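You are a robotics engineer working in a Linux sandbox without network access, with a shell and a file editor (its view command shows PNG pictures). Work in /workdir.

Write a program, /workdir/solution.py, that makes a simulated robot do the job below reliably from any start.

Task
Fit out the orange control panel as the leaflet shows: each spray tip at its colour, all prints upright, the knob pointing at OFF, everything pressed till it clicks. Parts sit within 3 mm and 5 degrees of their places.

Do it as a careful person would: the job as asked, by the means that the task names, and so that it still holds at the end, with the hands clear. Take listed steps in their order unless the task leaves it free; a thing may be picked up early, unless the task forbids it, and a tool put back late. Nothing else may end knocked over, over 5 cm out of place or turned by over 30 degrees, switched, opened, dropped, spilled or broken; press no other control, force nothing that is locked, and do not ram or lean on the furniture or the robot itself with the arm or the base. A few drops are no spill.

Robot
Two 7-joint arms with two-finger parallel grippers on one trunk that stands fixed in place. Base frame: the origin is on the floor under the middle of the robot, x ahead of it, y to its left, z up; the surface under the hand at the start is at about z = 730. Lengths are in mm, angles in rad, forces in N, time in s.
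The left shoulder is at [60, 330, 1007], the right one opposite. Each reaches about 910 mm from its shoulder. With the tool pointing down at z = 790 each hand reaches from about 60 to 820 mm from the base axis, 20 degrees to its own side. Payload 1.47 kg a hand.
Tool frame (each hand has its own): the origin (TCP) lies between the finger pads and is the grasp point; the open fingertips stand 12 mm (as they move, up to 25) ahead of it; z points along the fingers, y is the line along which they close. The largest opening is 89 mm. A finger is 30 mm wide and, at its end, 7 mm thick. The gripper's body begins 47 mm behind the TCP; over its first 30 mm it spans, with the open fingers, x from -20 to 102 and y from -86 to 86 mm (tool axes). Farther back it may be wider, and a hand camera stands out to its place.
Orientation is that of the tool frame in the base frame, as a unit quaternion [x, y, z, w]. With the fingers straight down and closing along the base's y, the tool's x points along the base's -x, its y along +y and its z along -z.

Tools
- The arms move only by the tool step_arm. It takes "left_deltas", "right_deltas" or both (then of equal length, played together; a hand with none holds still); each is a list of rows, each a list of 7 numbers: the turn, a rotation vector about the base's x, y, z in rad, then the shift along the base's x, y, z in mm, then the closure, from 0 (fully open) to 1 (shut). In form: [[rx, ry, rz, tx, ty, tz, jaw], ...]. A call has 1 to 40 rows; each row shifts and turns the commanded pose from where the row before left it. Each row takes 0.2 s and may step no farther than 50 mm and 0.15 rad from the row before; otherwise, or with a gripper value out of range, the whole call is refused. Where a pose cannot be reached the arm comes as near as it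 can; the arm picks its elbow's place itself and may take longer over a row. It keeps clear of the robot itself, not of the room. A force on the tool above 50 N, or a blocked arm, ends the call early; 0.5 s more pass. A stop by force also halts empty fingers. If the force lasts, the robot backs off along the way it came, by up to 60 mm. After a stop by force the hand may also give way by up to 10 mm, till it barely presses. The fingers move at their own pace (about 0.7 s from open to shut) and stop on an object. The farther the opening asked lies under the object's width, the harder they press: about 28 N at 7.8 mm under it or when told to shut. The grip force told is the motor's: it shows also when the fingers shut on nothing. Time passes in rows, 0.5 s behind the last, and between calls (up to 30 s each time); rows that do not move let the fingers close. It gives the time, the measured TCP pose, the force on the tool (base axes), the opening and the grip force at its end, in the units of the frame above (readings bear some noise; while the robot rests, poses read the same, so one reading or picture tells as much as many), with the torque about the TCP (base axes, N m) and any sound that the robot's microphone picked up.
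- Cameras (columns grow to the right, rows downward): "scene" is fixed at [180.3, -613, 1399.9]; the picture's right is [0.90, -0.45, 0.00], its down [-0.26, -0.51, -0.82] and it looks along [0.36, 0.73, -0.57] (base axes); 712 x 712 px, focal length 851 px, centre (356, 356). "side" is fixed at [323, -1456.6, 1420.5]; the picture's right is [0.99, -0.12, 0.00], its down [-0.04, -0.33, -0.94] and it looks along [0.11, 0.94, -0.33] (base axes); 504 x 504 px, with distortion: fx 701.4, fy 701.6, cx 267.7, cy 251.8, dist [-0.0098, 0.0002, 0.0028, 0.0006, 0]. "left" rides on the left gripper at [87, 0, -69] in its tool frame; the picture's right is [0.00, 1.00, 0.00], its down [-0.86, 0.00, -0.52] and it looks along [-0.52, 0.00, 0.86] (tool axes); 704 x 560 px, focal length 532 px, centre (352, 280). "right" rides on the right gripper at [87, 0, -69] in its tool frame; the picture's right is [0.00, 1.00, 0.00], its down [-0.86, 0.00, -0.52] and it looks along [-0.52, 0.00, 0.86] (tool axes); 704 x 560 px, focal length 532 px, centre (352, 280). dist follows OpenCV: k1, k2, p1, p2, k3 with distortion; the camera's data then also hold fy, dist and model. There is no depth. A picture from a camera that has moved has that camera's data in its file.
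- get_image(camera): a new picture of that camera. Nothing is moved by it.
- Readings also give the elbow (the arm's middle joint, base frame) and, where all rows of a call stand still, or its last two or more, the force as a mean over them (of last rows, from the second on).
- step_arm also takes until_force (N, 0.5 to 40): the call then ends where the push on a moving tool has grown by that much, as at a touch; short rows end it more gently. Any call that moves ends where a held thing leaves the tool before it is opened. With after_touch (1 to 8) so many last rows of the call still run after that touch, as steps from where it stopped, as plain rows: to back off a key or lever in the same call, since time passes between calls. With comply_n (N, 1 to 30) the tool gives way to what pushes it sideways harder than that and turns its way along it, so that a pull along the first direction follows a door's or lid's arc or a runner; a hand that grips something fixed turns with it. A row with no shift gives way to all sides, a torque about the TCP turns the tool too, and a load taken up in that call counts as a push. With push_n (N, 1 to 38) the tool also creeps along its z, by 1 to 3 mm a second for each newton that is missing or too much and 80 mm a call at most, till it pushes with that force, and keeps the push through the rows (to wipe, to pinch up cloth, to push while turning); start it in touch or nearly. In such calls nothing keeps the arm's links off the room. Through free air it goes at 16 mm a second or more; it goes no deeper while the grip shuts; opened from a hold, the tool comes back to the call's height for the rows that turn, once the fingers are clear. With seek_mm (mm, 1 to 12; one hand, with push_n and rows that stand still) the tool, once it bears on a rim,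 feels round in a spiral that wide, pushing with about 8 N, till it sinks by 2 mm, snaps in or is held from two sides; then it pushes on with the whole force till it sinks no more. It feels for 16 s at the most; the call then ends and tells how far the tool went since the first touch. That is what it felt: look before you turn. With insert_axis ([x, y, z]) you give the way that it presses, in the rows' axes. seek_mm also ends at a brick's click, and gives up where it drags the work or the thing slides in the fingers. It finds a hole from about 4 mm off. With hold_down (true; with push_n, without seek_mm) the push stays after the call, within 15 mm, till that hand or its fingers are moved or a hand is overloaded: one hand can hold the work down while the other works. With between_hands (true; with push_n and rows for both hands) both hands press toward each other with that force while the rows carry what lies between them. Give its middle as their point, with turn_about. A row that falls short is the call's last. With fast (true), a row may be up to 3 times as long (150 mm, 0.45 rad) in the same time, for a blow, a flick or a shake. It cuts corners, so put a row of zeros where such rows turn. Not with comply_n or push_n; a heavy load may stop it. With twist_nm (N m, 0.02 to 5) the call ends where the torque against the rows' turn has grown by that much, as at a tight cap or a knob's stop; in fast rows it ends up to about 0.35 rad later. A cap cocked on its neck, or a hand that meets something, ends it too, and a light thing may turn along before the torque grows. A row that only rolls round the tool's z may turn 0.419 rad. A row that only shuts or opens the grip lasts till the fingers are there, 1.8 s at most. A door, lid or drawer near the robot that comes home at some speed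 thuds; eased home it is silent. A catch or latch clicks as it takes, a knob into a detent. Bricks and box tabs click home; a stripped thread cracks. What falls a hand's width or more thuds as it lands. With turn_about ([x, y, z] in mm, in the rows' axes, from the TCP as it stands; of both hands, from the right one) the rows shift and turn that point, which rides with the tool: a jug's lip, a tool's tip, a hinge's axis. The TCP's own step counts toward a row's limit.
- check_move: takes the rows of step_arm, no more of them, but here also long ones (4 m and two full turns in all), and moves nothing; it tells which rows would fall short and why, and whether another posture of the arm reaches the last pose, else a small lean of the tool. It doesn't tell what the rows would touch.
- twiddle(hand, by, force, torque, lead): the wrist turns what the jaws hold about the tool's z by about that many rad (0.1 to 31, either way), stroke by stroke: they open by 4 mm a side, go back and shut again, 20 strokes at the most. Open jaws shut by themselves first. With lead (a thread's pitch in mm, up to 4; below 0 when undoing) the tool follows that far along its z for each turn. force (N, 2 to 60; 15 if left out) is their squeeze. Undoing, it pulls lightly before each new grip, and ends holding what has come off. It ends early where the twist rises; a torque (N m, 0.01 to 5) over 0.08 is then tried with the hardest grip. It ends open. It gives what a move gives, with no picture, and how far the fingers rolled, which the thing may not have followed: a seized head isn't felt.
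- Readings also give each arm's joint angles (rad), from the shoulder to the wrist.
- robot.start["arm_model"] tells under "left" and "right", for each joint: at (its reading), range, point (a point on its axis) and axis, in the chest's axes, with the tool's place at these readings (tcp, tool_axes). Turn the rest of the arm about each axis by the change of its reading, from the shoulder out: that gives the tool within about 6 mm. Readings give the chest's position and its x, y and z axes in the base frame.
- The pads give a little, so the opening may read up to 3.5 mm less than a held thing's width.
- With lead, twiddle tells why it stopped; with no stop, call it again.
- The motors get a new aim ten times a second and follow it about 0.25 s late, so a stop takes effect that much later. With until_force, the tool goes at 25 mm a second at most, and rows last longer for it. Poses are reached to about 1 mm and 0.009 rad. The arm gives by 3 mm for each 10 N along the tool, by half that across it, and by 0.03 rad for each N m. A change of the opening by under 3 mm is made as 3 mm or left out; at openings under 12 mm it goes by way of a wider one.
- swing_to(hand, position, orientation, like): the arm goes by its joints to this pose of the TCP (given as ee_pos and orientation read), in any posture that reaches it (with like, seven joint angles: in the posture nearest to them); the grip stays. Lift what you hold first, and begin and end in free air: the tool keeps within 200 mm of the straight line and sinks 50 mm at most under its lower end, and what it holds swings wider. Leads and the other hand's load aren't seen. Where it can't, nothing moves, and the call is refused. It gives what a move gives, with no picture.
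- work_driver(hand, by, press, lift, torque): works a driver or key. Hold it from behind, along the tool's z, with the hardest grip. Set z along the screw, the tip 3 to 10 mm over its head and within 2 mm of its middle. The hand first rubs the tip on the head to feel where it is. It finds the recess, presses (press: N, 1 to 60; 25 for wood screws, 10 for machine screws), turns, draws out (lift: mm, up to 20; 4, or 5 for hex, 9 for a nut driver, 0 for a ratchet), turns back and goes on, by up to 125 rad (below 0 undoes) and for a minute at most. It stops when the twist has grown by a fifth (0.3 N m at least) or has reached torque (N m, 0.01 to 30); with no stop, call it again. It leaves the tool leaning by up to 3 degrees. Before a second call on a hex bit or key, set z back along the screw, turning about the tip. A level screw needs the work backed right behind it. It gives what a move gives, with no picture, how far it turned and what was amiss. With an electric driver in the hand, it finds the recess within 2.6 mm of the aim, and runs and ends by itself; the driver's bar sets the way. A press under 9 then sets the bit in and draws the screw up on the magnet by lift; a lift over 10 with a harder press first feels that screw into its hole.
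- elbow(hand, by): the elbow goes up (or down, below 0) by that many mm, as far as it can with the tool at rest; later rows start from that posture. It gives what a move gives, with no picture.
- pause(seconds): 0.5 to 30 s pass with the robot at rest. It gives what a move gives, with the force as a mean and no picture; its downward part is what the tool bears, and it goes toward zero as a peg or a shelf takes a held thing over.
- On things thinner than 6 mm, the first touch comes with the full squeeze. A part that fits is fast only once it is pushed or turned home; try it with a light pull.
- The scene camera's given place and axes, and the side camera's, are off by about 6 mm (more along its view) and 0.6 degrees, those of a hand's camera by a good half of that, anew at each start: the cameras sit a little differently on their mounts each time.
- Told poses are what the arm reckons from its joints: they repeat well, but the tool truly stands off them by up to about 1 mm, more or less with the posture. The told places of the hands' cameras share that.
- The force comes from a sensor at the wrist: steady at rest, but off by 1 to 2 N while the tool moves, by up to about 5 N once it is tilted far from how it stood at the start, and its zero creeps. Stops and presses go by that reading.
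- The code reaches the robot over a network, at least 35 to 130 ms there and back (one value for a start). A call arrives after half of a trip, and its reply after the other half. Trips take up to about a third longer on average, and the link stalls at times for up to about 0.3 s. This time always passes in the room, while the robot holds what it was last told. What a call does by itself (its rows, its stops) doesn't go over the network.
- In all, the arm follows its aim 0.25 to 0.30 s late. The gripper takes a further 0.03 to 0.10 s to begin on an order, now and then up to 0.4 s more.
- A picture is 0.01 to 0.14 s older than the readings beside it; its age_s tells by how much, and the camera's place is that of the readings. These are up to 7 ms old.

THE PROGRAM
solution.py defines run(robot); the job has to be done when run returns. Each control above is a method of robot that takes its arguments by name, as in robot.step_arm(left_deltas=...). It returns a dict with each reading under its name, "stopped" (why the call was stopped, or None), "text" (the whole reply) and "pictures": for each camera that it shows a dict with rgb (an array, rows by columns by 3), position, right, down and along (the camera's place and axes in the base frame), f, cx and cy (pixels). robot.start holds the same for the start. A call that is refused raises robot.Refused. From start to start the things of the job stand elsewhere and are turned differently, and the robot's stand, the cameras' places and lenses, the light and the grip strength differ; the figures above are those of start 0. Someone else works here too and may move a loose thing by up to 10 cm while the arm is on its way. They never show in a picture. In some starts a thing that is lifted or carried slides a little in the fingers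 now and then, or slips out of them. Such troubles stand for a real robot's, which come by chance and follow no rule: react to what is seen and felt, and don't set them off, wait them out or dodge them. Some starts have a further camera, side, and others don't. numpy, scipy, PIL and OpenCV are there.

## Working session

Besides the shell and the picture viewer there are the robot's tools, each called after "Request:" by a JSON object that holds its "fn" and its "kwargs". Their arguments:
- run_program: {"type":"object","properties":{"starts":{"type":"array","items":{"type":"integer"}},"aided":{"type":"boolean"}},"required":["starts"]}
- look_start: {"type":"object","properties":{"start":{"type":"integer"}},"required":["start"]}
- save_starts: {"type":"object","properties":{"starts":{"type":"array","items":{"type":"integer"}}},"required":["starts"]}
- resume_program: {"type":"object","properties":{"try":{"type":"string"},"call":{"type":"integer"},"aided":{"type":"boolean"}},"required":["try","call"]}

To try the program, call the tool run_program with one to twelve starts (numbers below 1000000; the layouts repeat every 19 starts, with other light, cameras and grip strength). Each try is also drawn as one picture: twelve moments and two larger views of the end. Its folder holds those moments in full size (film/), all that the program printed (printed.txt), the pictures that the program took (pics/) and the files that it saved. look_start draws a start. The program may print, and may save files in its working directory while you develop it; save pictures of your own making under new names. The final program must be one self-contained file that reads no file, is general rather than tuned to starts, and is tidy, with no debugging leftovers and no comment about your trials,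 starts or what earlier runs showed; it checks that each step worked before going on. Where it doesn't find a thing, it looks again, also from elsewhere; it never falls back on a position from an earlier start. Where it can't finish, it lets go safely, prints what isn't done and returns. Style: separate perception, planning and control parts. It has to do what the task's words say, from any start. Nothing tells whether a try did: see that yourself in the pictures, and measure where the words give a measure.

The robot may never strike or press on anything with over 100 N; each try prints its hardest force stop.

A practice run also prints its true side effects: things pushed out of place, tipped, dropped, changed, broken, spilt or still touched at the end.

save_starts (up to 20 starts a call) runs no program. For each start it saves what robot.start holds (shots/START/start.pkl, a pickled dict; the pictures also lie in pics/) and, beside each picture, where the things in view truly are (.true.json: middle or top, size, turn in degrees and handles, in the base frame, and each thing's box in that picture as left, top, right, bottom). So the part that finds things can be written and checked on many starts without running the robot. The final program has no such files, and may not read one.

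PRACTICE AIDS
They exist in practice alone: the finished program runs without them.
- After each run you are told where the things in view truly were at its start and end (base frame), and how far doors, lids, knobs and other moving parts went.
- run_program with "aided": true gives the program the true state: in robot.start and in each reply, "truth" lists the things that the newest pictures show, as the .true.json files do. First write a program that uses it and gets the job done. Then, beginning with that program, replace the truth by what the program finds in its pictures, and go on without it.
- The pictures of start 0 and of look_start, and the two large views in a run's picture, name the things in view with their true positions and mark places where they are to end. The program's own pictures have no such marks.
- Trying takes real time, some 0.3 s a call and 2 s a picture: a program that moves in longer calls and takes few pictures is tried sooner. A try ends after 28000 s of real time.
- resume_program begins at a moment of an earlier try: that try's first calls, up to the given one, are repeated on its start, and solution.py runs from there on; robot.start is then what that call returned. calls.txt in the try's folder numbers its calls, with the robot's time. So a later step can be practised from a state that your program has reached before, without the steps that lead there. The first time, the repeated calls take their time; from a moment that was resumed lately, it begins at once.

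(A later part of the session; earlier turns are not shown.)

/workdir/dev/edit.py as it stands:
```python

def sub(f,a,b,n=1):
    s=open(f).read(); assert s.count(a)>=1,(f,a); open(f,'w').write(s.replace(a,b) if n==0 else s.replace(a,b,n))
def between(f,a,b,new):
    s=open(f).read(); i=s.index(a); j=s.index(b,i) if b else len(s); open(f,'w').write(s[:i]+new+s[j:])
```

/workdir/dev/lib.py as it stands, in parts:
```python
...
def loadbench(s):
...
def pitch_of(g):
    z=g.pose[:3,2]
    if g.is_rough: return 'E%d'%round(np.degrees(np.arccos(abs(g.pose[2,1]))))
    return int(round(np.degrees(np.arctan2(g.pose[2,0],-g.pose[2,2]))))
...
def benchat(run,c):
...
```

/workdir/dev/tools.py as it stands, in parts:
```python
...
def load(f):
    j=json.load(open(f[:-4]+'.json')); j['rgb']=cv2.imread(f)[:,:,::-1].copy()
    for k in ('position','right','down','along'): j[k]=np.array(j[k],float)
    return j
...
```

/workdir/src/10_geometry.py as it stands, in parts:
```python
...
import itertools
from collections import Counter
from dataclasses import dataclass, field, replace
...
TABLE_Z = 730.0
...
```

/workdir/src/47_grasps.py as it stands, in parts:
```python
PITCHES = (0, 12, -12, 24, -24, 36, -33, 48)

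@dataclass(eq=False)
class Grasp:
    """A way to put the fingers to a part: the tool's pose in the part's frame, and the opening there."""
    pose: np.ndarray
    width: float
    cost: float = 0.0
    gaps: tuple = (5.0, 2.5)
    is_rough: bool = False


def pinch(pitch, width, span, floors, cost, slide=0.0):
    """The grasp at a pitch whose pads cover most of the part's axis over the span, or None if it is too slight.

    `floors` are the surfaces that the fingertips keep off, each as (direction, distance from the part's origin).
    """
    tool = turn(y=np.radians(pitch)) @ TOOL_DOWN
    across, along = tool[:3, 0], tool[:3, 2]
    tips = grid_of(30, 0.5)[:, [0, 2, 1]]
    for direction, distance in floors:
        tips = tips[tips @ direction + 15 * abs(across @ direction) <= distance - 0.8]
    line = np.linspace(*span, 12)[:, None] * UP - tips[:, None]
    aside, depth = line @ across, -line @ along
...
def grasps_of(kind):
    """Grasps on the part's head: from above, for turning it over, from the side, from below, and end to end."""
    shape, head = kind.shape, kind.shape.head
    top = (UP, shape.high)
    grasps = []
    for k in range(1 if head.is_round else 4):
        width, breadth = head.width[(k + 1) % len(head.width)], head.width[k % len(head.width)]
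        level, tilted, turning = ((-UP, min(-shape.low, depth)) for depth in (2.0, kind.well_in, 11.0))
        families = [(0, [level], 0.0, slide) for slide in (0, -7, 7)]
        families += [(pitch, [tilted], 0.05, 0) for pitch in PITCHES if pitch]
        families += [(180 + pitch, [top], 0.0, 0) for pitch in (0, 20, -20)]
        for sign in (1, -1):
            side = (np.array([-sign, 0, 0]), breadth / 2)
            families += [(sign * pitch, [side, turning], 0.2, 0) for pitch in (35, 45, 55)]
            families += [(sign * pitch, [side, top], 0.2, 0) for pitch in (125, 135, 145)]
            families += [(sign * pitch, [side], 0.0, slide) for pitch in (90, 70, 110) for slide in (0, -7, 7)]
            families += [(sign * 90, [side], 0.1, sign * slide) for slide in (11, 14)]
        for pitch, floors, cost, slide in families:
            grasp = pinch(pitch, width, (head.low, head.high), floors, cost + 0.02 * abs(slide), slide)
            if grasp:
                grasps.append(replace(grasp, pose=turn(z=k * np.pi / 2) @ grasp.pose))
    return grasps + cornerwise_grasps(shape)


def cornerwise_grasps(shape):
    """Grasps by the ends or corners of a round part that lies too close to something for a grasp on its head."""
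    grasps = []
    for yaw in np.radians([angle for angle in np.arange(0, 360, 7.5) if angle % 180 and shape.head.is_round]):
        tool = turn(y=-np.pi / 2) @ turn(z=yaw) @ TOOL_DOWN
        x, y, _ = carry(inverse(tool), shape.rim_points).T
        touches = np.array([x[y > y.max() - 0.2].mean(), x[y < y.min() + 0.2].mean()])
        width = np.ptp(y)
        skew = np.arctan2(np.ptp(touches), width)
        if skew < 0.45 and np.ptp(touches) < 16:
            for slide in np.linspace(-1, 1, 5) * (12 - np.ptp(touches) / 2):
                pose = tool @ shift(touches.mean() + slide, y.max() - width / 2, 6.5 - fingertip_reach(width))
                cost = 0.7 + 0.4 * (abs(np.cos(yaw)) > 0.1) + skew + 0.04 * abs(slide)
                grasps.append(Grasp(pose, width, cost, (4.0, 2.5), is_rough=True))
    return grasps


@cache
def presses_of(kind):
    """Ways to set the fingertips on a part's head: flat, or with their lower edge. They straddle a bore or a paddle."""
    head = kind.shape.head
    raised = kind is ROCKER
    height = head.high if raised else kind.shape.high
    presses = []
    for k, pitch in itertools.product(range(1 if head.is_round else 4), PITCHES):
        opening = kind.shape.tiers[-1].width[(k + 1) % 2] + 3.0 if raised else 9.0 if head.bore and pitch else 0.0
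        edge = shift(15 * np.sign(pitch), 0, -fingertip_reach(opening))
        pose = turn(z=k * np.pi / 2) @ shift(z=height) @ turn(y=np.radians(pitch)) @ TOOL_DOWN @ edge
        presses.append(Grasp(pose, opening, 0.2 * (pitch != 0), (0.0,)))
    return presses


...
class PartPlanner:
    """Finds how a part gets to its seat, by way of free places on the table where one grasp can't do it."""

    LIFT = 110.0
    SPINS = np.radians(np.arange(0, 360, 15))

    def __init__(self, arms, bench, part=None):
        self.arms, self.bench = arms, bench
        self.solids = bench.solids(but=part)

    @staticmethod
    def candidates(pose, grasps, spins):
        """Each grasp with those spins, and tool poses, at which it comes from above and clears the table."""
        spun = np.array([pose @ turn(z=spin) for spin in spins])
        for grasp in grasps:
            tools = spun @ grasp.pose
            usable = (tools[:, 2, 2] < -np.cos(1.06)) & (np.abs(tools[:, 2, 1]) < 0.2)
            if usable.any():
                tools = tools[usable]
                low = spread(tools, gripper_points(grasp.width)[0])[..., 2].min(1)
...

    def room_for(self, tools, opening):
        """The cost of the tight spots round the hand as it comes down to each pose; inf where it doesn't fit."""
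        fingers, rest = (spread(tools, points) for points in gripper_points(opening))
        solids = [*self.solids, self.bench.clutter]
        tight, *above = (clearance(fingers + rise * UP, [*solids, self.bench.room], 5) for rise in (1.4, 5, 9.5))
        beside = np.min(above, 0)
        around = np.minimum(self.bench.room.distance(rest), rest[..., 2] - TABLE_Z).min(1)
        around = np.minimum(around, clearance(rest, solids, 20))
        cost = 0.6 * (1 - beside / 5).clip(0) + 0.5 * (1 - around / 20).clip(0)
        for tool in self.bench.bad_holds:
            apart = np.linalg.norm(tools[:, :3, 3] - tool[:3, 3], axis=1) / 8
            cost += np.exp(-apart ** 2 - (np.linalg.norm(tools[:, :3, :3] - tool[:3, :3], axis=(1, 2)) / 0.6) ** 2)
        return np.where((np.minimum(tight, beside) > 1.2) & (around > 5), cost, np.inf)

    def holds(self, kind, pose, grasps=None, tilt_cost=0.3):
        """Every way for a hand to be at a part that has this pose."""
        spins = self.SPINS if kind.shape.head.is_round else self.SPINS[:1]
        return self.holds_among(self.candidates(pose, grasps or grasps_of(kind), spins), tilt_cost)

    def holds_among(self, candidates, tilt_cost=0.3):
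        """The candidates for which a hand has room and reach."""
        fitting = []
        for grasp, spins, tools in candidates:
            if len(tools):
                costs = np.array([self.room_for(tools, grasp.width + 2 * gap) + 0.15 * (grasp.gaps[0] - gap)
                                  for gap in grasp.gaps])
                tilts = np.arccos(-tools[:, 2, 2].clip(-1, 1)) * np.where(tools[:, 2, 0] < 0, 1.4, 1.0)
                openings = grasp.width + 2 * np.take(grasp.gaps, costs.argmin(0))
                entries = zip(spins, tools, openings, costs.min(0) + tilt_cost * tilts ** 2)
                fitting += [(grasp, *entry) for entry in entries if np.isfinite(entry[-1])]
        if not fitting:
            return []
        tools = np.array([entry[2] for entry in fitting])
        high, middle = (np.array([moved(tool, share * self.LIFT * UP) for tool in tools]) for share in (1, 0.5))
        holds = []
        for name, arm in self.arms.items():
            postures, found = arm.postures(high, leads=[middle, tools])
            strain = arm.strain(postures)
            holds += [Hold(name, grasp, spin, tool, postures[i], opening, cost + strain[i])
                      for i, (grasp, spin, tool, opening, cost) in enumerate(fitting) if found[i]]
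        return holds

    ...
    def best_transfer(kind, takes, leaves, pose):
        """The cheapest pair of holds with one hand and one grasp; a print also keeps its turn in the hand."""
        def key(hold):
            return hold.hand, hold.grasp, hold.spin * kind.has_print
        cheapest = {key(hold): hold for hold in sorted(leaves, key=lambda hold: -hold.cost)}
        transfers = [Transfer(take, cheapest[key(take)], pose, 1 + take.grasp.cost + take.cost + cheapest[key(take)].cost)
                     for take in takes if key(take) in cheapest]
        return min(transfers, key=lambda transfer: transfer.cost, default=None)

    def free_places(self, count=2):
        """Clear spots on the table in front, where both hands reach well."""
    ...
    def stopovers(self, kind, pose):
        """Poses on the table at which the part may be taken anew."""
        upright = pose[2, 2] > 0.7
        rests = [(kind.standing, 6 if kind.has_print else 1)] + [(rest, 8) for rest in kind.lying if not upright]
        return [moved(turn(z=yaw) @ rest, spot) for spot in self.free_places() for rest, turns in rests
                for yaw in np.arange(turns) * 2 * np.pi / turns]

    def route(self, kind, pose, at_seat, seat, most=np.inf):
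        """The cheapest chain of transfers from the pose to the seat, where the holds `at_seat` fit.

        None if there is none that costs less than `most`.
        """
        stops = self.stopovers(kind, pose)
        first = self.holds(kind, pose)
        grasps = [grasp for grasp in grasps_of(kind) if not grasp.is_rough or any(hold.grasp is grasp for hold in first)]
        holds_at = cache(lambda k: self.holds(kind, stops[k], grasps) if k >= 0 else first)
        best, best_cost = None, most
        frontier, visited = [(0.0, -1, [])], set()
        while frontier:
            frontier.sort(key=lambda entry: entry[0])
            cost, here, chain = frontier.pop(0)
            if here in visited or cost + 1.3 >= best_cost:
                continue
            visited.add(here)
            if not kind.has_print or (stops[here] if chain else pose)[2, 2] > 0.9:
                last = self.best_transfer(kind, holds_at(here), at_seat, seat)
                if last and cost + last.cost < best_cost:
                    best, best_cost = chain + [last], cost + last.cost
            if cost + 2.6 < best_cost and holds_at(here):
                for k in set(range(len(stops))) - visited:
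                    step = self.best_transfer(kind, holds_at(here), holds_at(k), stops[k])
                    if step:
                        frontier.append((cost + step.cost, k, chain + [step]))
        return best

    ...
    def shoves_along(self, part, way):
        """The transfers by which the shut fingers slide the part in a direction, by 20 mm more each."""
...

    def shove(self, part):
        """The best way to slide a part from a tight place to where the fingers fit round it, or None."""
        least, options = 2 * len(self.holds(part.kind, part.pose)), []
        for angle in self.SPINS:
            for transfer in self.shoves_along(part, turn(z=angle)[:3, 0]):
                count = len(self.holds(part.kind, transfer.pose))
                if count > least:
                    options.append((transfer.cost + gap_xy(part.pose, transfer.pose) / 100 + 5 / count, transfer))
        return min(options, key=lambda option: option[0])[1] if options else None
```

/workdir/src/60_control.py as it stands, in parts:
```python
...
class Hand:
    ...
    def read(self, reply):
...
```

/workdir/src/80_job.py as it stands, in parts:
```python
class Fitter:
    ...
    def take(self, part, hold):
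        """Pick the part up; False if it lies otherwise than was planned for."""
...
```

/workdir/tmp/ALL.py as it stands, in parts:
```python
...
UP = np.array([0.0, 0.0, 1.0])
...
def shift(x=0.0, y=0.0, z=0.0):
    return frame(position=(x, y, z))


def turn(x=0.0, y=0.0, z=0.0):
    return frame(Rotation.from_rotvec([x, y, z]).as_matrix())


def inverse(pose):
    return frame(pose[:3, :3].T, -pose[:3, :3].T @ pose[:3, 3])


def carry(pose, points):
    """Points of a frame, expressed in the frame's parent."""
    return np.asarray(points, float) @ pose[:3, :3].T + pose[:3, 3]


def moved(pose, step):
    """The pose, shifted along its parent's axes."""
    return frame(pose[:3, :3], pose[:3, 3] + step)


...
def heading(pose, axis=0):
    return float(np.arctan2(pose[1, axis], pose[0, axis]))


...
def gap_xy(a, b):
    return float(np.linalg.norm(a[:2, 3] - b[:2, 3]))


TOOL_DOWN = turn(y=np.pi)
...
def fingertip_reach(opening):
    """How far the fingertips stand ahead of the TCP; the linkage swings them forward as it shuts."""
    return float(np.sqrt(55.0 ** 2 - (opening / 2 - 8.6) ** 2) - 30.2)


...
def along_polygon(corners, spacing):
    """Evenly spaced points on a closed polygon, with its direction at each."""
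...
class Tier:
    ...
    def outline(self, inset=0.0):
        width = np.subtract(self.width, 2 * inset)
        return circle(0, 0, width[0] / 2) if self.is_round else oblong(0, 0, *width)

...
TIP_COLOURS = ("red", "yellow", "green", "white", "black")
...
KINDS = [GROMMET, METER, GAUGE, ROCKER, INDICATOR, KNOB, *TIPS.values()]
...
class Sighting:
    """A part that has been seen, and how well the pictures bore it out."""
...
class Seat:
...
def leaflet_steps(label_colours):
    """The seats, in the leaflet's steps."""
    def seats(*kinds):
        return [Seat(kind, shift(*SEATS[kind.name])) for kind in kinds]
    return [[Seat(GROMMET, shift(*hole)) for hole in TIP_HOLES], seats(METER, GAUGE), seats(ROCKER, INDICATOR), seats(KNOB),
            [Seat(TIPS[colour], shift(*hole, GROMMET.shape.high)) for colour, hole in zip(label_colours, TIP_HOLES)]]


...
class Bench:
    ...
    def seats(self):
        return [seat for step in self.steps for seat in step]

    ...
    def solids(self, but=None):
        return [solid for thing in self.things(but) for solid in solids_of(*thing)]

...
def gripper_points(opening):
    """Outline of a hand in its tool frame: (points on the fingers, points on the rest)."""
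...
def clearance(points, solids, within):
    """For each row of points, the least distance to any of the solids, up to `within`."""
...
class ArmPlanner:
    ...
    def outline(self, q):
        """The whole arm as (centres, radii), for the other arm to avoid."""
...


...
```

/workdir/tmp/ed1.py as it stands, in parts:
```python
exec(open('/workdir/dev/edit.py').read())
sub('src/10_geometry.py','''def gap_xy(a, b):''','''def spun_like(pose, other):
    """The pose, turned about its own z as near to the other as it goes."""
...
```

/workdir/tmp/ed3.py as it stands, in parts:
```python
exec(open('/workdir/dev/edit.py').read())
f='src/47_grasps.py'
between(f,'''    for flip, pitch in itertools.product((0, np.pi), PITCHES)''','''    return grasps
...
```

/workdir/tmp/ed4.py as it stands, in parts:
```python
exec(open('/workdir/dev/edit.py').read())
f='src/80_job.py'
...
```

```bash
cd /workdir; cat > tmp/ed5.py <<'E'
exec(open('/workdir/dev/edit.py').read())
f='src/47_grasps.py'
sub(f,"    return grasps + cornerwise_grasps(shape)\n","    return grasps\n")
between(f,'def cornerwise_grasps','@cache\ndef presses_of','''def rough_grasp(skin, tips):
    """The grasp with the middle of the fingertips at a pose, on a part with these surface points; None if it slips."""
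    points = carry(inverse(tips), skin)
    x, y, z = points[(np.abs(points[:, 0]) < 17) & (points[:, 2] < 2)].T
    on_pad = (np.abs(x) < 12.5) & (z < -2.5) & (z > -30)
    if not on_pad.any():
        return None
    touches = [np.c_[x, z][on_pad & (side * y > (side * y).max() - 0.15)] for side in (1, -1)]
    if not all(map(len, touches)):
        return None
    width, middles = np.ptp(y), np.array([touch.mean(0) for touch in touches])
    skew = np.arctan2(np.linalg.norm(middles[0] - middles[1]), width)
    length = min(np.ptp(touch, axis=0).max() for touch in touches)
    cost = 0.7 + skew + 0.4 * (1 - length / 8).clip(0) + 0.04 * np.abs(middles[:, 0]).max()
    pose = tips @ shift(0, y.max() - width / 2, -fingertip_reach(width))
    return Grasp(pose, width, cost, (4.0, 2.5), is_rough=True) if skew < 0.45 else None


@cache
def rough_grasps(kind):
    """Grasps by a part's ends, corners or stem, which only serve to get it out of a tight place."""
    shape, grasps = kind.shape, []
    skin = np.array([(*xy, z) for tier in shape.tiers for xy in along_polygon(tier.outline(), 1.2)[0]
                     for z in np.linspace(tier.low, tier.high, 8)])
    for rest in kind.all_rests:
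        middle = carry(rest, (0, 0, shape.middle))
        count = 4 if not shape.head.is_round else 1 if abs(rest[2, 2]) > 0.5 else 24
        for k, pitch, slide, share in itertools.product(range(count), np.radians(PITCHES), range(-20, 21, 5), (0, 0.6)):
            height = 1 + share * middle[2] + 15 * abs(np.sin(pitch))
            tips = shift(*middle[:2]) @ turn(z=k * 2 * np.pi / count) @ shift(slide, 0, height) @ turn(y=pitch)
            grasps.append(rough_grasp(skin, inverse(rest) @ tips @ TOOL_DOWN))
    return list(filter(None, grasps))


''')
between(f,'''        upright = pose[2, 2] > 0.7''','''        return [moved(turn(z=yaw) @ rest, spot) for spot in self.free_places() for rest, turns''','''        rests = [(kind.standing, 6 if kind.has_print else 1)]
        rests += [(rest, 8) for rest in kind.lying if pose[2, 2] < 0.7]
        rests += [(kind.inverted, 4)] * int(pose[2, 2] < -0.7)
''')
between(f,'''        stops = self.stopovers(kind, pose)''','''        best, best_cost = None, most''','''        stops, first = self.stopovers(kind, pose), self.holds(kind, pose)
        rough = self.rough_holds(kind, pose) if len(first) < 12 else []

        @cache
        def holds_at(k):
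            if k < 0:
                return first + rough
            rests_alike = abs(stops[k][2, 2] - pose[2, 2]) < 0.5
            return self.holds(kind, stops[k], grasps_of(kind) + list({hold.grasp for hold in rough if rests_alike}))

''')
sub(f,'''    @staticmethod
    def best_transfer''','''    def rough_holds(self, kind, pose, most=12):
        return sorted(self.holds(kind, pose, rough_grasps(kind)), key=lambda hold: hold.cost + hold.grasp.cost)[:most]

    @staticmethod
    def best_transfer''')
between(f,'''    def shove(self, part):''',None,'''    def shove(self, part):
        """The best way to slide a part from a tight place to where the fingers fit round it, or None.

        A round part on its side goes straight only along its axis or across it.
        """
        rolls = part.kind.shape.head.is_round and abs(part.pose[2, 2]) < 0.5
        least, options = 2 * len(self.holds(part.kind, part.pose)), []
        for angle in heading(part.pose, 2) + self.SPINS[::6] if rolls else self.SPINS[::2]:
            for transfer in self.shoves_along(part, turn(z=angle)[:3, 0]):
                count = len(self.holds(part.kind, transfer.pose))
                if count > least:
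                    options.append((transfer.cost + gap_xy(part.pose, transfer.pose) / 200 + 8 / count, transfer))
        return min(options, key=lambda option: option[0])[1] if options else None
''')
E
python3 tmp/ed5.py; sed -i "s/    if g.is_rough: return 'E%d'%round(np.degrees(np.arccos(abs(g.pose\[2,1\]))))/    if g.is_rough: return 'E%d_%d'%(round(np.degrees(np.arccos(abs(g.pose[2,1]).clip(0,1)))),g.width)/" dev/lib.py dev/notes.py; cat > tmp/f3.py <<'E'
exec(open('/workdir/dev/lib.py').read())
for k in KINDS[:7]:
    t=time.time(); print(k.name,len(grasps_of(k)),len(rough_grasps(k)),'%.1f'%(time.time()-t))
for run,c in (('024_start28',964),('024_start28',1026),('025_start28',978),('025_start28',991),('025_start28',1068)):
    b,arms=benchat(run,c)
    p=b.loose[0]; t=time.time()
    P=PartPlanner(arms,b,p)
    R=P.rough_holds(p.kind,p.pose,999); print(p.pose[:3,3],len(P.holds(p.kind,p.pose)),len(R),'%.1f'%(time.time()-t))
    for h in R[:3]: print('   ',h.hand,pitch_of(h.grasp),'%.2f %.2f tilt %.0f'%(h.cost,h.grasp.cost,np.degrees(np.arccos(-h.tool[2,2]))),h.opening)
    seat=[s for s in b.seats if not s.home][0]; goal=b.panel@seat.local
    at=PartPlanner(arms,b).holds(p.kind,moved(goal,p.kind.well_in*UP),tilt_cost=.8); t=time.time()
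    r=P.route(p.kind,p.pose,at,goal); print(r and [(x.take.hand,pitch_of(x.take.grasp),round(x.cost,1)) for x in r],'%.1f'%(time.time()-t))
E
python3 tmp/f3.py
```

```text
grommet 31 1178 0.6
meter 160 3000 1.3
gauge 47 1361 0.7
rocker 156 2898 1.2
indicator 39 1141 0.6
knob 47 1214 0.6
red tip 41 1009 0.6
[779.74 -11.29 740.95] 0 15 10.9
    right E90_21 0.38 1.26 tilt 24 29.873683333118706
    right E90_21 0.49 1.26 tilt 24 29.87368333311871
    right E90_21 0.31 1.44 tilt 24 29.873683333118706
[('right', 'E90_21', np.float64(2.7)), ('right', -35, np.float64(2.2))] 16.1
[779.74 -11.29 740.95] 0 18 9.6
    right E90_21 0.43 1.26 tilt 24 29.873683333118706
    right E90_21 0.32 1.44 tilt 24 29.873683333118706
    right E90_21 0.36 1.42 tilt 24 29.873683333118706
[('right', 'E90_21', np.float64(2.7)), ('right', -35, np.float64(2.2))] 16.3
[783.48  25.67 740.96] 0 9 10.2
    left E90_21 0.40 1.00 tilt 24 29.873683333118706
    left E90_21 0.31 1.26 tilt 24 29.873683333118706
    left E90_21 0.26 1.44 tilt 24 29.873683333118706
[('left', 'E90_21', np.float64(2.5)), ('left', -35, np.float64(2.2))] 15.8
[774.65  67.78 740.94] 0 5 10.6
    left E90_21 0.42 1.26 tilt 24 29.873683333118706
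    left E90_21 0.36 1.44 tilt 24 29.873683333118706
    left E90_21 0.43 1.42 tilt 24 29.873683333118706
[('left', 'E90_21', np.float64(2.7)), ('left', -35, np.float64(2.2))] 16.2
[762.32 117.4  740.97] 0 4 13.5
    left E90_11 0.25 1.18 tilt 12 19.773927544344733
    left E90_11 0.26 1.18 tilt 12 19.773927544344733
    left E90_21 0.42 1.42 tilt 12 29.8736833331187
[('left', 'E90_11', np.float64(2.4)), ('left', -35, np.float64(2.2))] 18.6
```

```bash
cd /workdir; sed -i 's/    width, middles = np.ptp(y), np.array/    width, middles = round(2 * np.ptp(y)) \/ 2, np.array/' src/47_grasps.py; cat > tmp/f4.py <<'E'
exec(open('/workdir/dev/lib.py').read())
import cProfile,pstats
b,arms=benchat('024_start28',964); p=b.loose[0]; P=PartPlanner(arms,b,p); rough_grasps(p.kind)
cProfile.run('R=P.rough_holds(p.kind,p.pose,999)','tmp/prof'); pstats.Stats('tmp/prof').sort_stats('cumtime').print_stats(14); print(len(R))
E
python3 tmp/f4.py | cut -c1-140 | tail -22
```

```text
   Ordered by: cumulative time
   List reduced from 188 to 14 due to restriction <14>

   ncalls  tottime  percall  cumtime  percall filename:lineno(function)
        1    0.000    0.000   11.957   11.957 {built-in method builtins.exec}
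        1    0.000    0.000   11.956   11.956 <string>:1(<module>)
        1    0.000    0.000   11.956   11.956 ALL:1635(rough_holds)
        1    0.000    0.000   11.956   11.956 ALL:1607(holds)
        1    0.041    0.041   11.956   11.956 ALL:1612(holds_among)
     1736    0.067    0.000   11.608    0.007 ALL:1593(room_for)
     6944    0.607    0.000   10.743    0.002 ALL:1296(clearance)
   355919    3.917    0.000    8.814    0.000 ALL:1265(distance)
     6944    0.052    0.000    6.493    0.001 ALL:1597(<genexpr>)
   767308    2.517    0.000    2.517    0.000 {method 'reduce' of 'numpy.ufunc' objects}
   362999    0.136    0.000    1.637    0.000 {method 'max' of 'numpy.ndarray' objects}


15
```

```bash
cd /workdir; cat > tmp/ed6.py <<'E'
exec(open('/workdir/dev/edit.py').read())
f='src/47_grasps.py'
between(f,'''    @staticmethod
    def candidates''','''    def room_for''','''    @staticmethod
    def candidates(pose, grasps, spins):
        """Each (grasp, spin, tool's pose) with which the hand comes from above and clears the table."""
        spun = np.array([pose @ turn(z=spin) for spin in spins])
        for grasp in grasps:
            tools = spun @ grasp.pose
            for k in np.flatnonzero((tools[:, 2, 2] < -np.cos(1.06)) & (np.abs(tools[:, 2, 1]) < 0.2)):
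                lowest = (gripper_points(grasp.width)[0] @ tools[k, 2, :3]).min() + tools[k, 2, 3]
                if (rise := max(TABLE_Z + 0.7 - lowest, 0)) < 3:
                    yield grasp, spins[k], moved(tools[k], rise * UP)

''')
between(f,'''        fitting = []
        for grasp, spins, tools''','''        if not fitting''','''        groups, fitting = defaultdict(list), []
        for grasp, spin, tool in candidates:
            groups[grasp.width, grasp.gaps].append((grasp, spin, tool))
        for (width, gaps), group in groups.items():
            tools = np.array([tool for _, _, tool in group])
            costs = np.array([self.room_for(tools, width + 2 * gap) + 0.15 * (gaps[0] - gap) for gap in gaps])
            tilts = np.arccos(-tools[:, 2, 2].clip(-1, 1)) * np.where(tools[:, 2, 0] < 0, 1.4, 1.0)
            entries = zip(group, width + 2 * np.take(gaps, costs.argmin(0)), costs.min(0) + tilt_cost * tilts ** 2)
            fitting += [(*entry, opening, cost) for entry, opening, cost in entries if np.isfinite(cost)]
''')
sub('src/10_geometry.py','from collections import Counter','from collections import Counter, defaultdict')
E
python3 tmp/ed6.py; python3 tmp/f3.py | tail -25
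```

```text
[779.74 -11.29 740.95] 0 15 4.8
    right E90_22 0.38 1.26 tilt 24 30.0
    right E90_22 0.49 1.26 tilt 24 30.0
    right E90_22 0.31 1.44 tilt 24 30.0
[('right', 'E90_22', np.float64(2.7)), ('right', -35, np.float64(2.2))] 6.7
[779.74 -11.29 740.95] 0 18 4.3
    right E90_22 0.43 1.26 tilt 24 30.0
    right E90_22 0.32 1.44 tilt 24 30.0
    right E90_22 0.36 1.42 tilt 24 30.0
[('right', 'E90_22', np.float64(2.7)), ('right', -35, np.float64(2.2))] 6.4
[783.48  25.67 740.96] 0 9 4.9
    left E90_22 0.40 1.00 tilt 24 30.0
    left E90_22 0.31 1.26 tilt 24 30.0
    left E90_22 0.26 1.44 tilt 24 30.0
[('left', 'E90_22', np.float64(2.5)), ('left', -35, np.float64(2.2))] 7.4
[774.65  67.78 740.94] 0 5 6.2
    left E90_22 0.42 1.26 tilt 24 30.0
    left E90_22 0.36 1.44 tilt 24 30.0
    left E90_22 0.43 1.42 tilt 24 30.0
[('left', 'E90_22', np.float64(2.7)), ('left', -35, np.float64(2.2))] 8.7
[762.32 117.4  740.97] 0 4 8.3
    left E90_12 0.25 1.18 tilt 12 20.0
    left E90_12 0.26 1.18 tilt 12 20.0
    left E90_22 0.42 1.42 tilt 12 30.0
[('left', 'E90_12', np.float64(2.4)), ('left', -35, np.float64(2.2))] 10.2
```

```bash
cd /workdir; cat > tmp/mc.py <<'E'
exec(open('/workdir/dev/lib.py').read())
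rng=np.random.default_rng(int(sys.argv[1])); N=int(sys.argv[2]); fall=len(sys.argv)>3
if sys.argv[1]=='0':
    TR=pickle.load(open('/workdir/tmp/truth.pkl','rb'))
    P=np.array([p[:3,3] for s in TR for n,p in TR[s][1:]]); print(P.min(0),P.max(0))
    print(np.array([[*TR[s][0][1][:2,3],np.degrees(heading(TR[s][0][1]))] for s in TR]).round().T)
bad=0; n=0
while n<N:
    s=rng.integers(19); b,arms=loadbench(s); b.steps=leaflet_steps(TIP_COLOURS)
    for rep in range(6):
        seat=b.seats[rng.integers(15)]; k=seat.kind
        step=[i for i,st in enumerate(b.steps) if seat in st][0]
        loose=list(b.loose)
        for i,st in enumerate(b.steps):
            for x in st:
                x.filled=i<step or (i==step and x is not seat)
                if x.filled or x is seat: b.loose.remove([p for p in b.loose if p.kind is x.kind][0])
        while True:
            rests=k.all_rests if fall else k.usual_rests
            pose=shift(rng.uniform(340,810),rng.uniform(-150,440),TABLE_Z)@turn(z=rng.uniform(0,6.28))@rests[rng.integers(len(rests))]
            gap=clearance(carry(pose,k.shape.rim_points)[None],[*b.solids(),b.clutter,b.room],30)[0]
            if gap>1 and (gap<25 or rng.random()<0.1): break
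        p=Sighting(k,pose,1); b.loose.append(p); goal=b.panel@seat.local; t=time.time()
        at=PartPlanner(arms,b).holds(k,moved(goal,k.well_in*UP),tilt_cost=.8); P=PartPlanner(arms,b,p)
        r=P.route(k,pose,at,goal); n+=1
        if not r:
            T=P.shove(p); bad+=T is None
            print(s,k.name,pose[:3,3].round(),'up %.0f yaw %.0f gap %.0f'%(pose[2,2],np.degrees(heading(pose,2)),gap),'local',carry(inverse(b.panel),pose[:3,3])[:2].round(),'at',len(at),'fine',len(P.holds(k,pose)),'shove',T and T.pose[:2,3].round(),'%.0fs'%(time.time()-t),flush=True)
        b.loose=loose
print(n,bad)
E
(timeout 560 python3 tmp/mc.py 0 90 > tmp/mc0.txt 2>&1 &  timeout 560 python3 tmp/mc.py 1 60 f > tmp/mc1.txt 2>&1; wait); cat tmp/mc0.txt tmp/mc1.txt
```

```text
[ 282.77 -202.95  730.  ] [834.69 540.91 751.8 ]
[[620. 600. 682. 615. 670. 729. 633. 621. 671. 662. 590. 626. 636. 612. 628. 652. 668. 624. 649.]
 [115. 176. 100. 102. 165. 112. 124. 238. 151. 129. 143. 131. 191. 185. 116. 144. 108. 154. 122.]
 [-90. -97.  84. -88. -90. -87. -91. -88. -90. -86. -85. -93. -89. -88. -89. -88. -81. -91. -75.]]
90 0
8 rocker [787. -65. 740.] up -1 yaw -19 gap 15 local [217. 115.] at 48 fine 0 shove [787. -85.] 10s
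8 grommet [539. 338. 738.] up -1 yaw 147 gap 30 local [-188. -131.] at 113 fine 21 shove None 7s
8 grommet [359. 162. 738.] up -1 yaw 165 gap 30 local [ -13. -312.] at 113 fine 21 shove [393. 142.] 10s
15 grommet [665. -45. 738.] up -1 yaw 143 gap 10 local [189.   6.] at 184 fine 4 shove [648. -35.] 7s
15 black tip [704. 317. 746.] up -1 yaw -87 gap 15 local [-171.   58.] at 248 fine 7 shove [744. 317.] 13s
4 grommet [708.  -2. 743.] up 0 yaw 27 gap 5 local [167.  38.] at 130 fine 0 shove None 24s
4 indicator [499. -72. 745.] up -1 yaw 139 gap 16 local [ 236. -172.] at 206 fine 133 shove None 13s
4 white tip [383. 223. 746.] up -1 yaw -138 gap 30 local [ -59. -286.] at 265 fine 55 shove [383. 143.] 15s
12 grommet [611. 420. 738.] up -1 yaw 165 gap 3 local [-230.  -23.] at 207 fine 5 shove [663. 390.] 6s
12 black tip [ 802. -148.  746.] up -1 yaw 132 gap 20 local [341. 162.] at 319 fine 4 shove [ 802. -228.] 8s
12 red tip [ 574. -128.  746.] up -1 yaw -60 gap 2 local [318. -66.] at 242 fine 8 shove [594. -94.] 8s
12 black tip [798. -50. 746.] up -1 yaw -139 gap 26 local [242. 159.] at 319 fine 2 shove [758.  20.] 10s
12 grommet [439. 435. 738.] up -1 yaw -99 gap 30 local [-246. -195.] at 185 fine 0 shove [421. 425.] 8s
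16 grommet [717. 374. 738.] up -1 yaw -34 gap 30 local [-255.   89.] at 184 fine 20 shove None 5s
16 white tip [349.  20. 746.] up -1 yaw -79 gap 30 local [  40. -328.] at 193 fine 127 shove None 17s
1 indicator [583. -74. 745.] up -1 yaw -171 gap 11 local [251.  12.] at 237 fine 32 shove None 10s
5 grommet [480.  78. 738.] up -1 yaw 60 gap 30 local [  21. -250.] at 58 fine 44 shove None 9s
5 grommet [759. 384. 743.] up 0 yaw 9 gap 30 local [-269.   44.] at 55 fine 5 shove None 4s
5 grommet [391. 408. 743.] up 0 yaw -117 gap 30 local [-312. -322.] at 55 fine 0 shove [373. 373.] 6s
4 indicator [356. -43. 745.] up -1 yaw 104 gap 30 local [ 207. -314.] at 206 fine 127 shove None 15s
4 green tip [465. -36. 746.] up -1 yaw 132 gap 30 local [ 201. -206.] at 254 fine 133 shove None 12s
11 indicator [704. 315. 745.] up -1 yaw -62 gap 21 local [-187.   69.] at 281 fine 47 shove None 8s
11 black tip [773.  -0. 746.] up -1 yaw 82 gap 3 local [124. 154.] at 364 fine 0 shove [ 773. -100.] 8s
60 11
```

```bash
cd /workdir; cat > tmp/f5.py <<'E'
exec(open('/workdir/dev/lib.py').read())
b,arms=loadbench(5); b.steps=leaflet_steps(TIP_COLOURS); b.loose=[]
P=PartPlanner(arms,b)
for k in KINDS[:7]:
    print(k.name,sorted(set(pitch_of(g) for g in grasps_of(k))))
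    for nm,rest in zip(('st','inv','ly'),k.all_rests):
        H=[h for y in range(8) for h in P.holds(k,shift(420,60,730)@turn(z=y*np.pi/4)@rest)]
        print('   ',nm,sorted(Counter(pitch_of(h.grasp) for h in H).items()))
E
python3 tmp/f5.py
```

```text
grommet [-110, -90, -70, -33, -24, -12, 0, 12, 24, 36, 48, 70, 90, 110, 180]
    st [(-33, 304), (-24, 360), (-12, 360), (0, 1008), (12, 336), (24, 320), (36, 288), (48, 280)]
    inv [(180, 336)]
    ly [(-110, 42), (-90, 56), (-70, 40), (70, 42), (90, 56), (110, 41)]
meter [-160, -125, -110, -90, -70, -55, -45, -35, -33, -24, -12, 0, 12, 24, 35, 36, 45, 48, 55, 70, 90, 110, 125, 160, 180]
    st [(-45, 44), (-35, 48), (-33, 48), (-24, 56), (-12, 56), (0, 168), (12, 56), (24, 56), (35, 46), (36, 44), (45, 44), (48, 44), (55, 32)]
    inv [(-160, 56), (-125, 16), (160, 56), (180, 56)]
    ly [(-125, 11), (-110, 42), (-90, 56), (-70, 42), (-55, 11), (-45, 11), (-35, 8), (-33, 7), (45, 11), (48, 12), (55, 12), (70, 42), (90, 56), (110, 42), (125, 11)]
gauge [-160, -145, -135, -125, -110, -90, -70, -55, -45, -35, -33, -24, -12, 0, 12, 24, 35, 36, 45, 48, 55, 70, 90, 110, 125, 135, 145, 160, 180]
    st [(-35, 320), (-33, 304), (-24, 352), (-12, 352), (0, 1008), (12, 336), (24, 304), (35, 296), (36, 296), (45, 280), (48, 280), (55, 216)]
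    inv [(-160, 336), (-145, 288), (-135, 288), (-125, 208), (145, 328), (160, 360), (180, 336)]
    ly [(-125, 12), (-110, 42), (-90, 70), (-70, 42), (-55, 11), (-45, 11), (-35, 8), (-33, 7), (45, 11), (48, 12), (55, 12), (70, 42), (90, 70), (110, 42), (125, 11), (135, 11), (145, 8)]
rocker [-160, -110, -90, -70, -55, -45, -35, -33, -24, -12, 0, 12, 24, 35, 36, 45, 48, 55, 70, 90, 110, 160, 180]
    st [(-45, 44), (-35, 48), (-33, 48), (-24, 56), (-12, 56), (0, 168), (12, 56), (24, 54), (35, 44), (36, 44), (45, 44), (48, 44), (55, 32)]
    inv [(-160, 56), (160, 56), (180, 56)]
    ly [(-110, 42), (-90, 56), (-70, 40), (-55, 11), (-45, 11), (-35, 8), (55, 13), (70, 42), (90, 56), (110, 41)]
indicator [-160, -110, -90, -70, -55, -45, -35, -33, -24, -12, 0, 12, 24, 35, 36, 45, 48, 55, 70, 90, 110, 160, 180]
    st [(-35, 320), (-33, 304), (-24, 360), (-12, 360), (0, 1008), (12, 328), (24, 320), (35, 304), (36, 296), (45, 280), (48, 280), (55, 216)]
    inv [(-160, 328), (160, 360), (180, 336)]
    ly [(-110, 42), (-90, 56), (-70, 40), (-55, 11), (-45, 11), (-35, 8), (55, 13), (70, 42), (90, 56), (110, 41)]
knob [-160, -145, -135, -125, -110, -90, -70, -55, -45, -35, -33, -24, -12, 0, 12, 24, 35, 36, 45, 48, 55, 70, 90, 110, 125, 135, 145, 160, 180]
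    st [(-35, 320), (-33, 304), (-24, 352), (-12, 360), (0, 1008), (12, 336), (24, 296), (35, 296), (36, 288), (45, 280), (48, 264), (55, 216)]
    inv [(-160, 312), (-145, 296), (-135, 280), (-125, 216), (145, 320), (160, 360), (180, 336)]
    ly [(-125, 13), (-110, 42), (-90, 70), (-70, 41), (-55, 10), (-45, 11), (-35, 8), (-33, 7), (48, 9), (55, 11), (70, 42), (90, 70), (110, 42), (125, 11), (135, 11), (145, 8)]
red tip [-160, -110, -90, -70, -55, -45, -35, -33, -24, -12, 0, 12, 24, 35, 36, 45, 48, 55, 70, 90, 110, 160, 180]
    st [(-45, 288), (-35, 304), (-33, 304), (-24, 344), (-12, 352), (0, 1008), (12, 328), (24, 296), (35, 288), (36, 296), (45, 272), (48, 256), (55, 216)]
    inv [(-160, 328), (160, 360), (180, 336)]
    ly [(-110, 42), (-90, 70), (-70, 40), (-55, 11), (-45, 11), (-35, 8), (48, 10), (55, 13), (70, 42), (90, 70), (110, 41)]
```

```bash
cd /workdir; cat > tmp/ed7.py <<'E'
exec(open('/workdir/dev/edit.py').read())
f='src/47_grasps.py'
between(f,'''            side = (np.array([-sign''','''            families += [(sign * pitch, [side], 0.0, slide)''','''            side = (np.array([-sign, 0, 0]), breadth / 2)
            for pitch, drop in itertools.product((35, 45, 55), (0, 4, 8)):
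                families += [(sign * pitch, [side, (-UP, turning[1] + drop)], 0.2, 0),
                             (sign * (90 + pitch), [(side[0], side[1] + drop), top], 0.2, 0)]
''')
between(f,'''    @staticmethod
    def candidates''','''    def room_for''','''    @staticmethod
    def candidates(pose, grasps, spins):
        """Each (grasp, spin, tool's pose, rise) with which the hand comes from above.

        The tool is raised as far as the fingertips need to clear the table.
        """
        spun = np.array([pose @ turn(z=spin) for spin in spins])
        for grasp in grasps:
            tools = spun @ grasp.pose
            for k in np.flatnonzero((tools[:, 2, 2] < -np.cos(1.06)) & (np.abs(tools[:, 2, 1]) < 0.2)):
                lowest = (gripper_points(grasp.width)[0] @ tools[k, 2, :3]).min() + tools[k, 2, 3]
                if (rise := max(TABLE_Z + 0.7 - lowest, 0)) < 9:
                    yield grasp, spins[k], moved(tools[k], rise * UP), rise

''')
between(f,'''        groups, fitting = defaultdict''','''    def rough_holds''','''        groups, fitting = defaultdict(list), []
        for grasp, spin, tool, rise in candidates:
            groups[grasp.width, grasp.gaps].append(Hold(grasp, spin, tool, rise))
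        for (width, gaps), group in groups.items():
            tools = np.array([hold.tool for hold in group])
            costs = np.array([self.room_for(tools, width + 2 * gap) + 0.15 * (gaps[0] - gap) for gap in gaps])
            tilts = np.arccos(-tools[:, 2, 2].clip(-1, 1)) * np.where(tools[:, 2, 0] < 0, 1.4, 1.0)
            entries = zip(group, width + 2 * np.take(gaps, costs.argmin(0)), costs.min(0) + tilt_cost * tilts ** 2)
            fitting += [replace(hold, opening=opening, cost=cost + 0.2 * hold.rise)
                        for hold, opening, cost in entries if np.isfinite(cost)]
        if not fitting:
            return []
        high, middle, low = (np.array([moved(hold.tool, share * self.LIFT * UP) for hold in fitting])
                             for share in (1, 0.5, 0))
        holds = []
        for name, arm in self.arms.items():
            postures, found = arm.postures(high, leads=[middle, low])
            holds += [replace(hold, hand=name, posture=posture, cost=hold.cost + strain)
                      for hold, posture, strain, fine in zip(fitting, postures, arm.strain(postures), found) if fine]
        return holds

    def takes(self, kind, pose, grasps=None):
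        """The holds that are deep enough to pick the part up."""
        return [hold for hold in self.holds(kind, pose, grasps) if hold.is_deep]

''')
between(f,'''@dataclass
class Hold:''','''@dataclass
class Transfer''','''@dataclass
class Hold:
    """A hand at a part, with the opening to come with and the arm's posture high over it.

    `spin` turns the grasp about the part's axis; `rise` is how far the table keeps the tool above the grasp.
    """
    grasp: Grasp
    spin: float
    tool: np.ndarray
    rise: float
    opening: float = 0.0
    hand: str = ""
    posture: np.ndarray = None
    cost: float = 0.0

    @property
    def is_deep(self):
        return self.rise < 3


''')
sub(f,'sorted(self.holds(kind, pose, rough_grasps(kind)),','sorted(self.takes(kind, pose, rough_grasps(kind)),')
sub(f,'''                     for take in takes if key(take) in cheapest]''','''                     for take in takes if take.is_deep and key(take) in cheapest]''')
sub(f,'self.stopovers(kind, pose), self.holds(kind, pose)','self.stopovers(kind, pose), self.takes(kind, pose)')
sub(f,'2 * len(self.holds(part.kind, part.pose))','2 * len(self.takes(part.kind, part.pose))')
sub(f,'count = len(self.holds(part.kind, transfer.pose))','count = len(self.takes(part.kind, transfer.pose))')
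E
python3 tmp/ed7.py; sed -i 's/P.holds(k,shift/P.holds(k,shift/; s/Counter(pitch_of(h.grasp) for h in H)/Counter((pitch_of(h.grasp),round(h.rise)) for h in H if 30<abs(pitch_of(h.grasp))%90<60)/' tmp/f5.py; python3 tmp/f5.py | cut -c1-420; sed -n '/^def grasps_of/,/^def rough_grasp/p' src/47_grasps.py
```

```text
grommet [-110, -90, -70, -55, -45, -35, -33, -24, -12, 0, 12, 24, 35, 36, 45, 48, 55, 70, 90, 110, 180]
    st [((-35, 4), 320), ((-35, 8), 320), ((-33, 0), 304), ((35, 4), 296), ((35, 8), 296), ((36, 0), 288), ((45, 4), 280), ((45, 8), 280), ((48, 0), 280), ((55, 3), 216), ((55, 7), 216)]
    inv []
    ly [((-55, 0), 22), ((-45, 0), 22), ((-35, 0), 16), ((48, 7), 9), ((55, 0), 26)]
meter [-160, -125, -110, -90, -70, -55, -45, -35, -33, -24, -12, 0, 12, 24, 35, 36, 45, 48, 55, 70, 90, 110, 125, 160, 180]
    st [((-45, 0), 88), ((-35, 0), 148), ((-33, 0), 48), ((35, 0), 134), ((36, 0), 44), ((45, 0), 132), ((48, 0), 44), ((55, 0), 96)]
    inv [((-125, 0), 64)]
    ly [((-125, 0), 33), ((-55, 0), 33), ((-45, 0), 33), ((-35, 0), 24), ((-33, 0), 7), ((45, 0), 33), ((48, 0), 12), ((55, 0), 36), ((125, 0), 33)]
gauge [-160, -145, -135, -125, -110, -90, -70, -55, -45, -35, -33, -24, -12, 0, 12, 24, 35, 36, 45, 48, 55, 70, 90, 110, 125, 135, 145, 160, 180]
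    st [((-35, 0), 960), ((-33, 0), 304), ((35, 0), 888), ((36, 0), 296), ((45, 0), 840), ((48, 0), 280), ((55, 0), 648)]
    inv [((-145, 0), 864), ((-135, 0), 864), ((-125, 0), 624), ((145, 0), 984)]
    ly [((-125, 0), 36), ((-55, 0), 33), ((-45, 0), 33), ((-35, 0), 24), ((-33, 0), 7), ((45, 0), 33), ((48, 0), 12), ((55, 0), 36), ((125, 0), 33), ((135, 0), 33), ((145, 0), 24)]
rocker [-160, -145, -135, -125, -110, -90, -70, -55, -45, -35, -33, -24, -12, 0, 12, 24, 35, 36, 45, 48, 55, 70, 90, 110, 125, 135, 145, 160, 180]
    st [((-45, 0), 44), ((-35, 0), 148), ((-33, 0), 48), ((35, 0), 132), ((36, 0), 44), ((45, 0), 132), ((48, 0), 44), ((55, 0), 96)]
    inv [((-145, 0), 22), ((-135, 0), 66), ((-125, 0), 48), ((145, 0), 26)]
    ly [((-125, 6), 13), ((-55, 0), 33), ((-45, 0), 33), ((-35, 0), 24), ((48, 8), 10), ((55, 0), 39), ((125, 6), 11), ((135, 7), 11)]
indicator [-160, -145, -135, -125, -110, -90, -70, -55, -45, -35, -33, -24, -12, 0, 12, 24, 35, 36, 45, 48, 55, 70, 90, 110, 125, 135, 145, 160, 180]
    st [((-35, 0), 320), ((-35, 3), 640), ((-33, 0), 304), ((35, 0), 304), ((35, 3), 592), ((36, 0), 296), ((45, 0), 280), ((45, 3), 280), ((45, 4), 280), ((48, 0), 280), ((55, 0), 216), ((55, 3), 216), ((55, 5), 216)]
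    inv [((-145, 0), 592), ((-135, 0), 560), ((-125, 0), 432), ((145, 0), 640)]
    ly [((-125, 4), 13), ((-125, 7), 13), ((-55, 0), 33), ((-45, 0), 33), ((-35, 0), 24), ((48, 9), 9), ((55, 0), 39), ((125, 4), 11), ((125, 7), 11), ((135, 4), 11), ((135, 8), 11), ((145, 3), 8), ((145, 7), 8)]
knob [-160, -145, -135, -125, -110, -90, -70, -55, -45, -35, -33, -24, -12, 0, 12, 24, 35, 36, 45, 48, 55, 70, 90, 110, 125, 135, 145, 160, 180]
    st [((-35, 0), 320), ((-35, 4), 640), ((-33, 0), 304), ((35, 0), 296), ((35, 4), 592), ((36, 0), 288), ((45, 0), 280), ((45, 4), 280), ((45, 6), 280), ((48, 0), 264), ((55, 0), 216), ((55, 3), 216), ((55, 7), 216)]
    inv [((-145, 0), 888), ((-135, 0), 840), ((-125, 0), 648), ((145, 0), 960)]
    ly [((-125, 0), 39), ((-55, 0), 32), ((-45, 0), 33), ((-35, 0), 24), ((-33, 3), 7), ((48, 2), 9), ((55, 0), 34), ((125, 0), 33), ((135, 0), 11), ((135, 2), 22), ((145, 0), 8), ((145, 3), 16)]
red tip [-160, -145, -135, -125, -110, -90, -70, -55, -45, -35, -33, -24, -12, 0, 12, 24, 35, 36, 45, 48, 55, 70, 90, 110, 125, 135, 145, 160, 180]
    st [((-45, 0), 864), ((-35, 0), 912), ((-33, 0), 304), ((35, 0), 864), ((36, 0), 296), ((45, 0), 816), ((48, 0), 256), ((55, 0), 648)]
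    inv [((-145, 0), 592), ((-135, 0), 560), ((-125, 0), 432), ((145, 0), 640)]
    ly [((-125, 4), 13), ((-125, 7), 13), ((-55, 0), 33), ((-45, 0), 33), ((-35, 0), 24), ((-33, 6), 7), ((48, 3), 10), ((55, 0), 39), ((125, 4), 11), ((125, 7), 11), ((135, 4), 11), ((135, 8), 11), ((145, 4), 8), ((145, 8), 8)]
def grasps_of(kind):
    """Grasps on the part's head: from above, for turning it over, from the side, from below, and end to end."""
    shape, head = kind.shape, kind.shape.head
    top = (UP, shape.high)
    grasps = []
    for k in range(1 if head.is_round else 4):
        width, breadth = head.width[(k + 1) % len(head.width)], head.width[k % len(head.width)]
        level, tilted, turning = ((-UP, min(-shape.low, depth)) for depth in (2.0, kind.well_in, 11.0))
        families = [(0, [level], 0.0, slide) for slide in (0, -7, 7)]
        families += [(pitch, [tilted], 0.05, 0) for pitch in PITCHES if pitch]
        families += [(180 + pitch, [top], 0.0, 0) for pitch in (0, 20, -20)]
        for sign in (1, -1):
            side = (np.array([-sign, 0, 0]), breadth / 2)
            for pitch, drop in itertools.product((35, 45, 55), (0, 4, 8)):
                families += [(sign * pitch, [side, (-UP, turning[1] + drop)], 0.2, 0),
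                             (sign * (90 + pitch), [(side[0], side[1] + drop), top], 0.2, 0)]
            families += [(sign * pitch, [side], 0.0, slide) for pitch in (90, 70, 110) for slide in (0, -7, 7)]
            families += [(sign * 90, [side], 0.1, sign * slide) for slide in (11, 14)]
        for pitch, floors, cost, slide in families:
            grasp = pinch(pitch, width, (head.low, head.high), floors, cost + 0.02 * abs(slide), slide)
            if grasp:
                grasps.append(replace(grasp, pose=turn(z=k * np.pi / 2) @ grasp.pose))
    return grasps


def rough_grasp(skin, tips):
```

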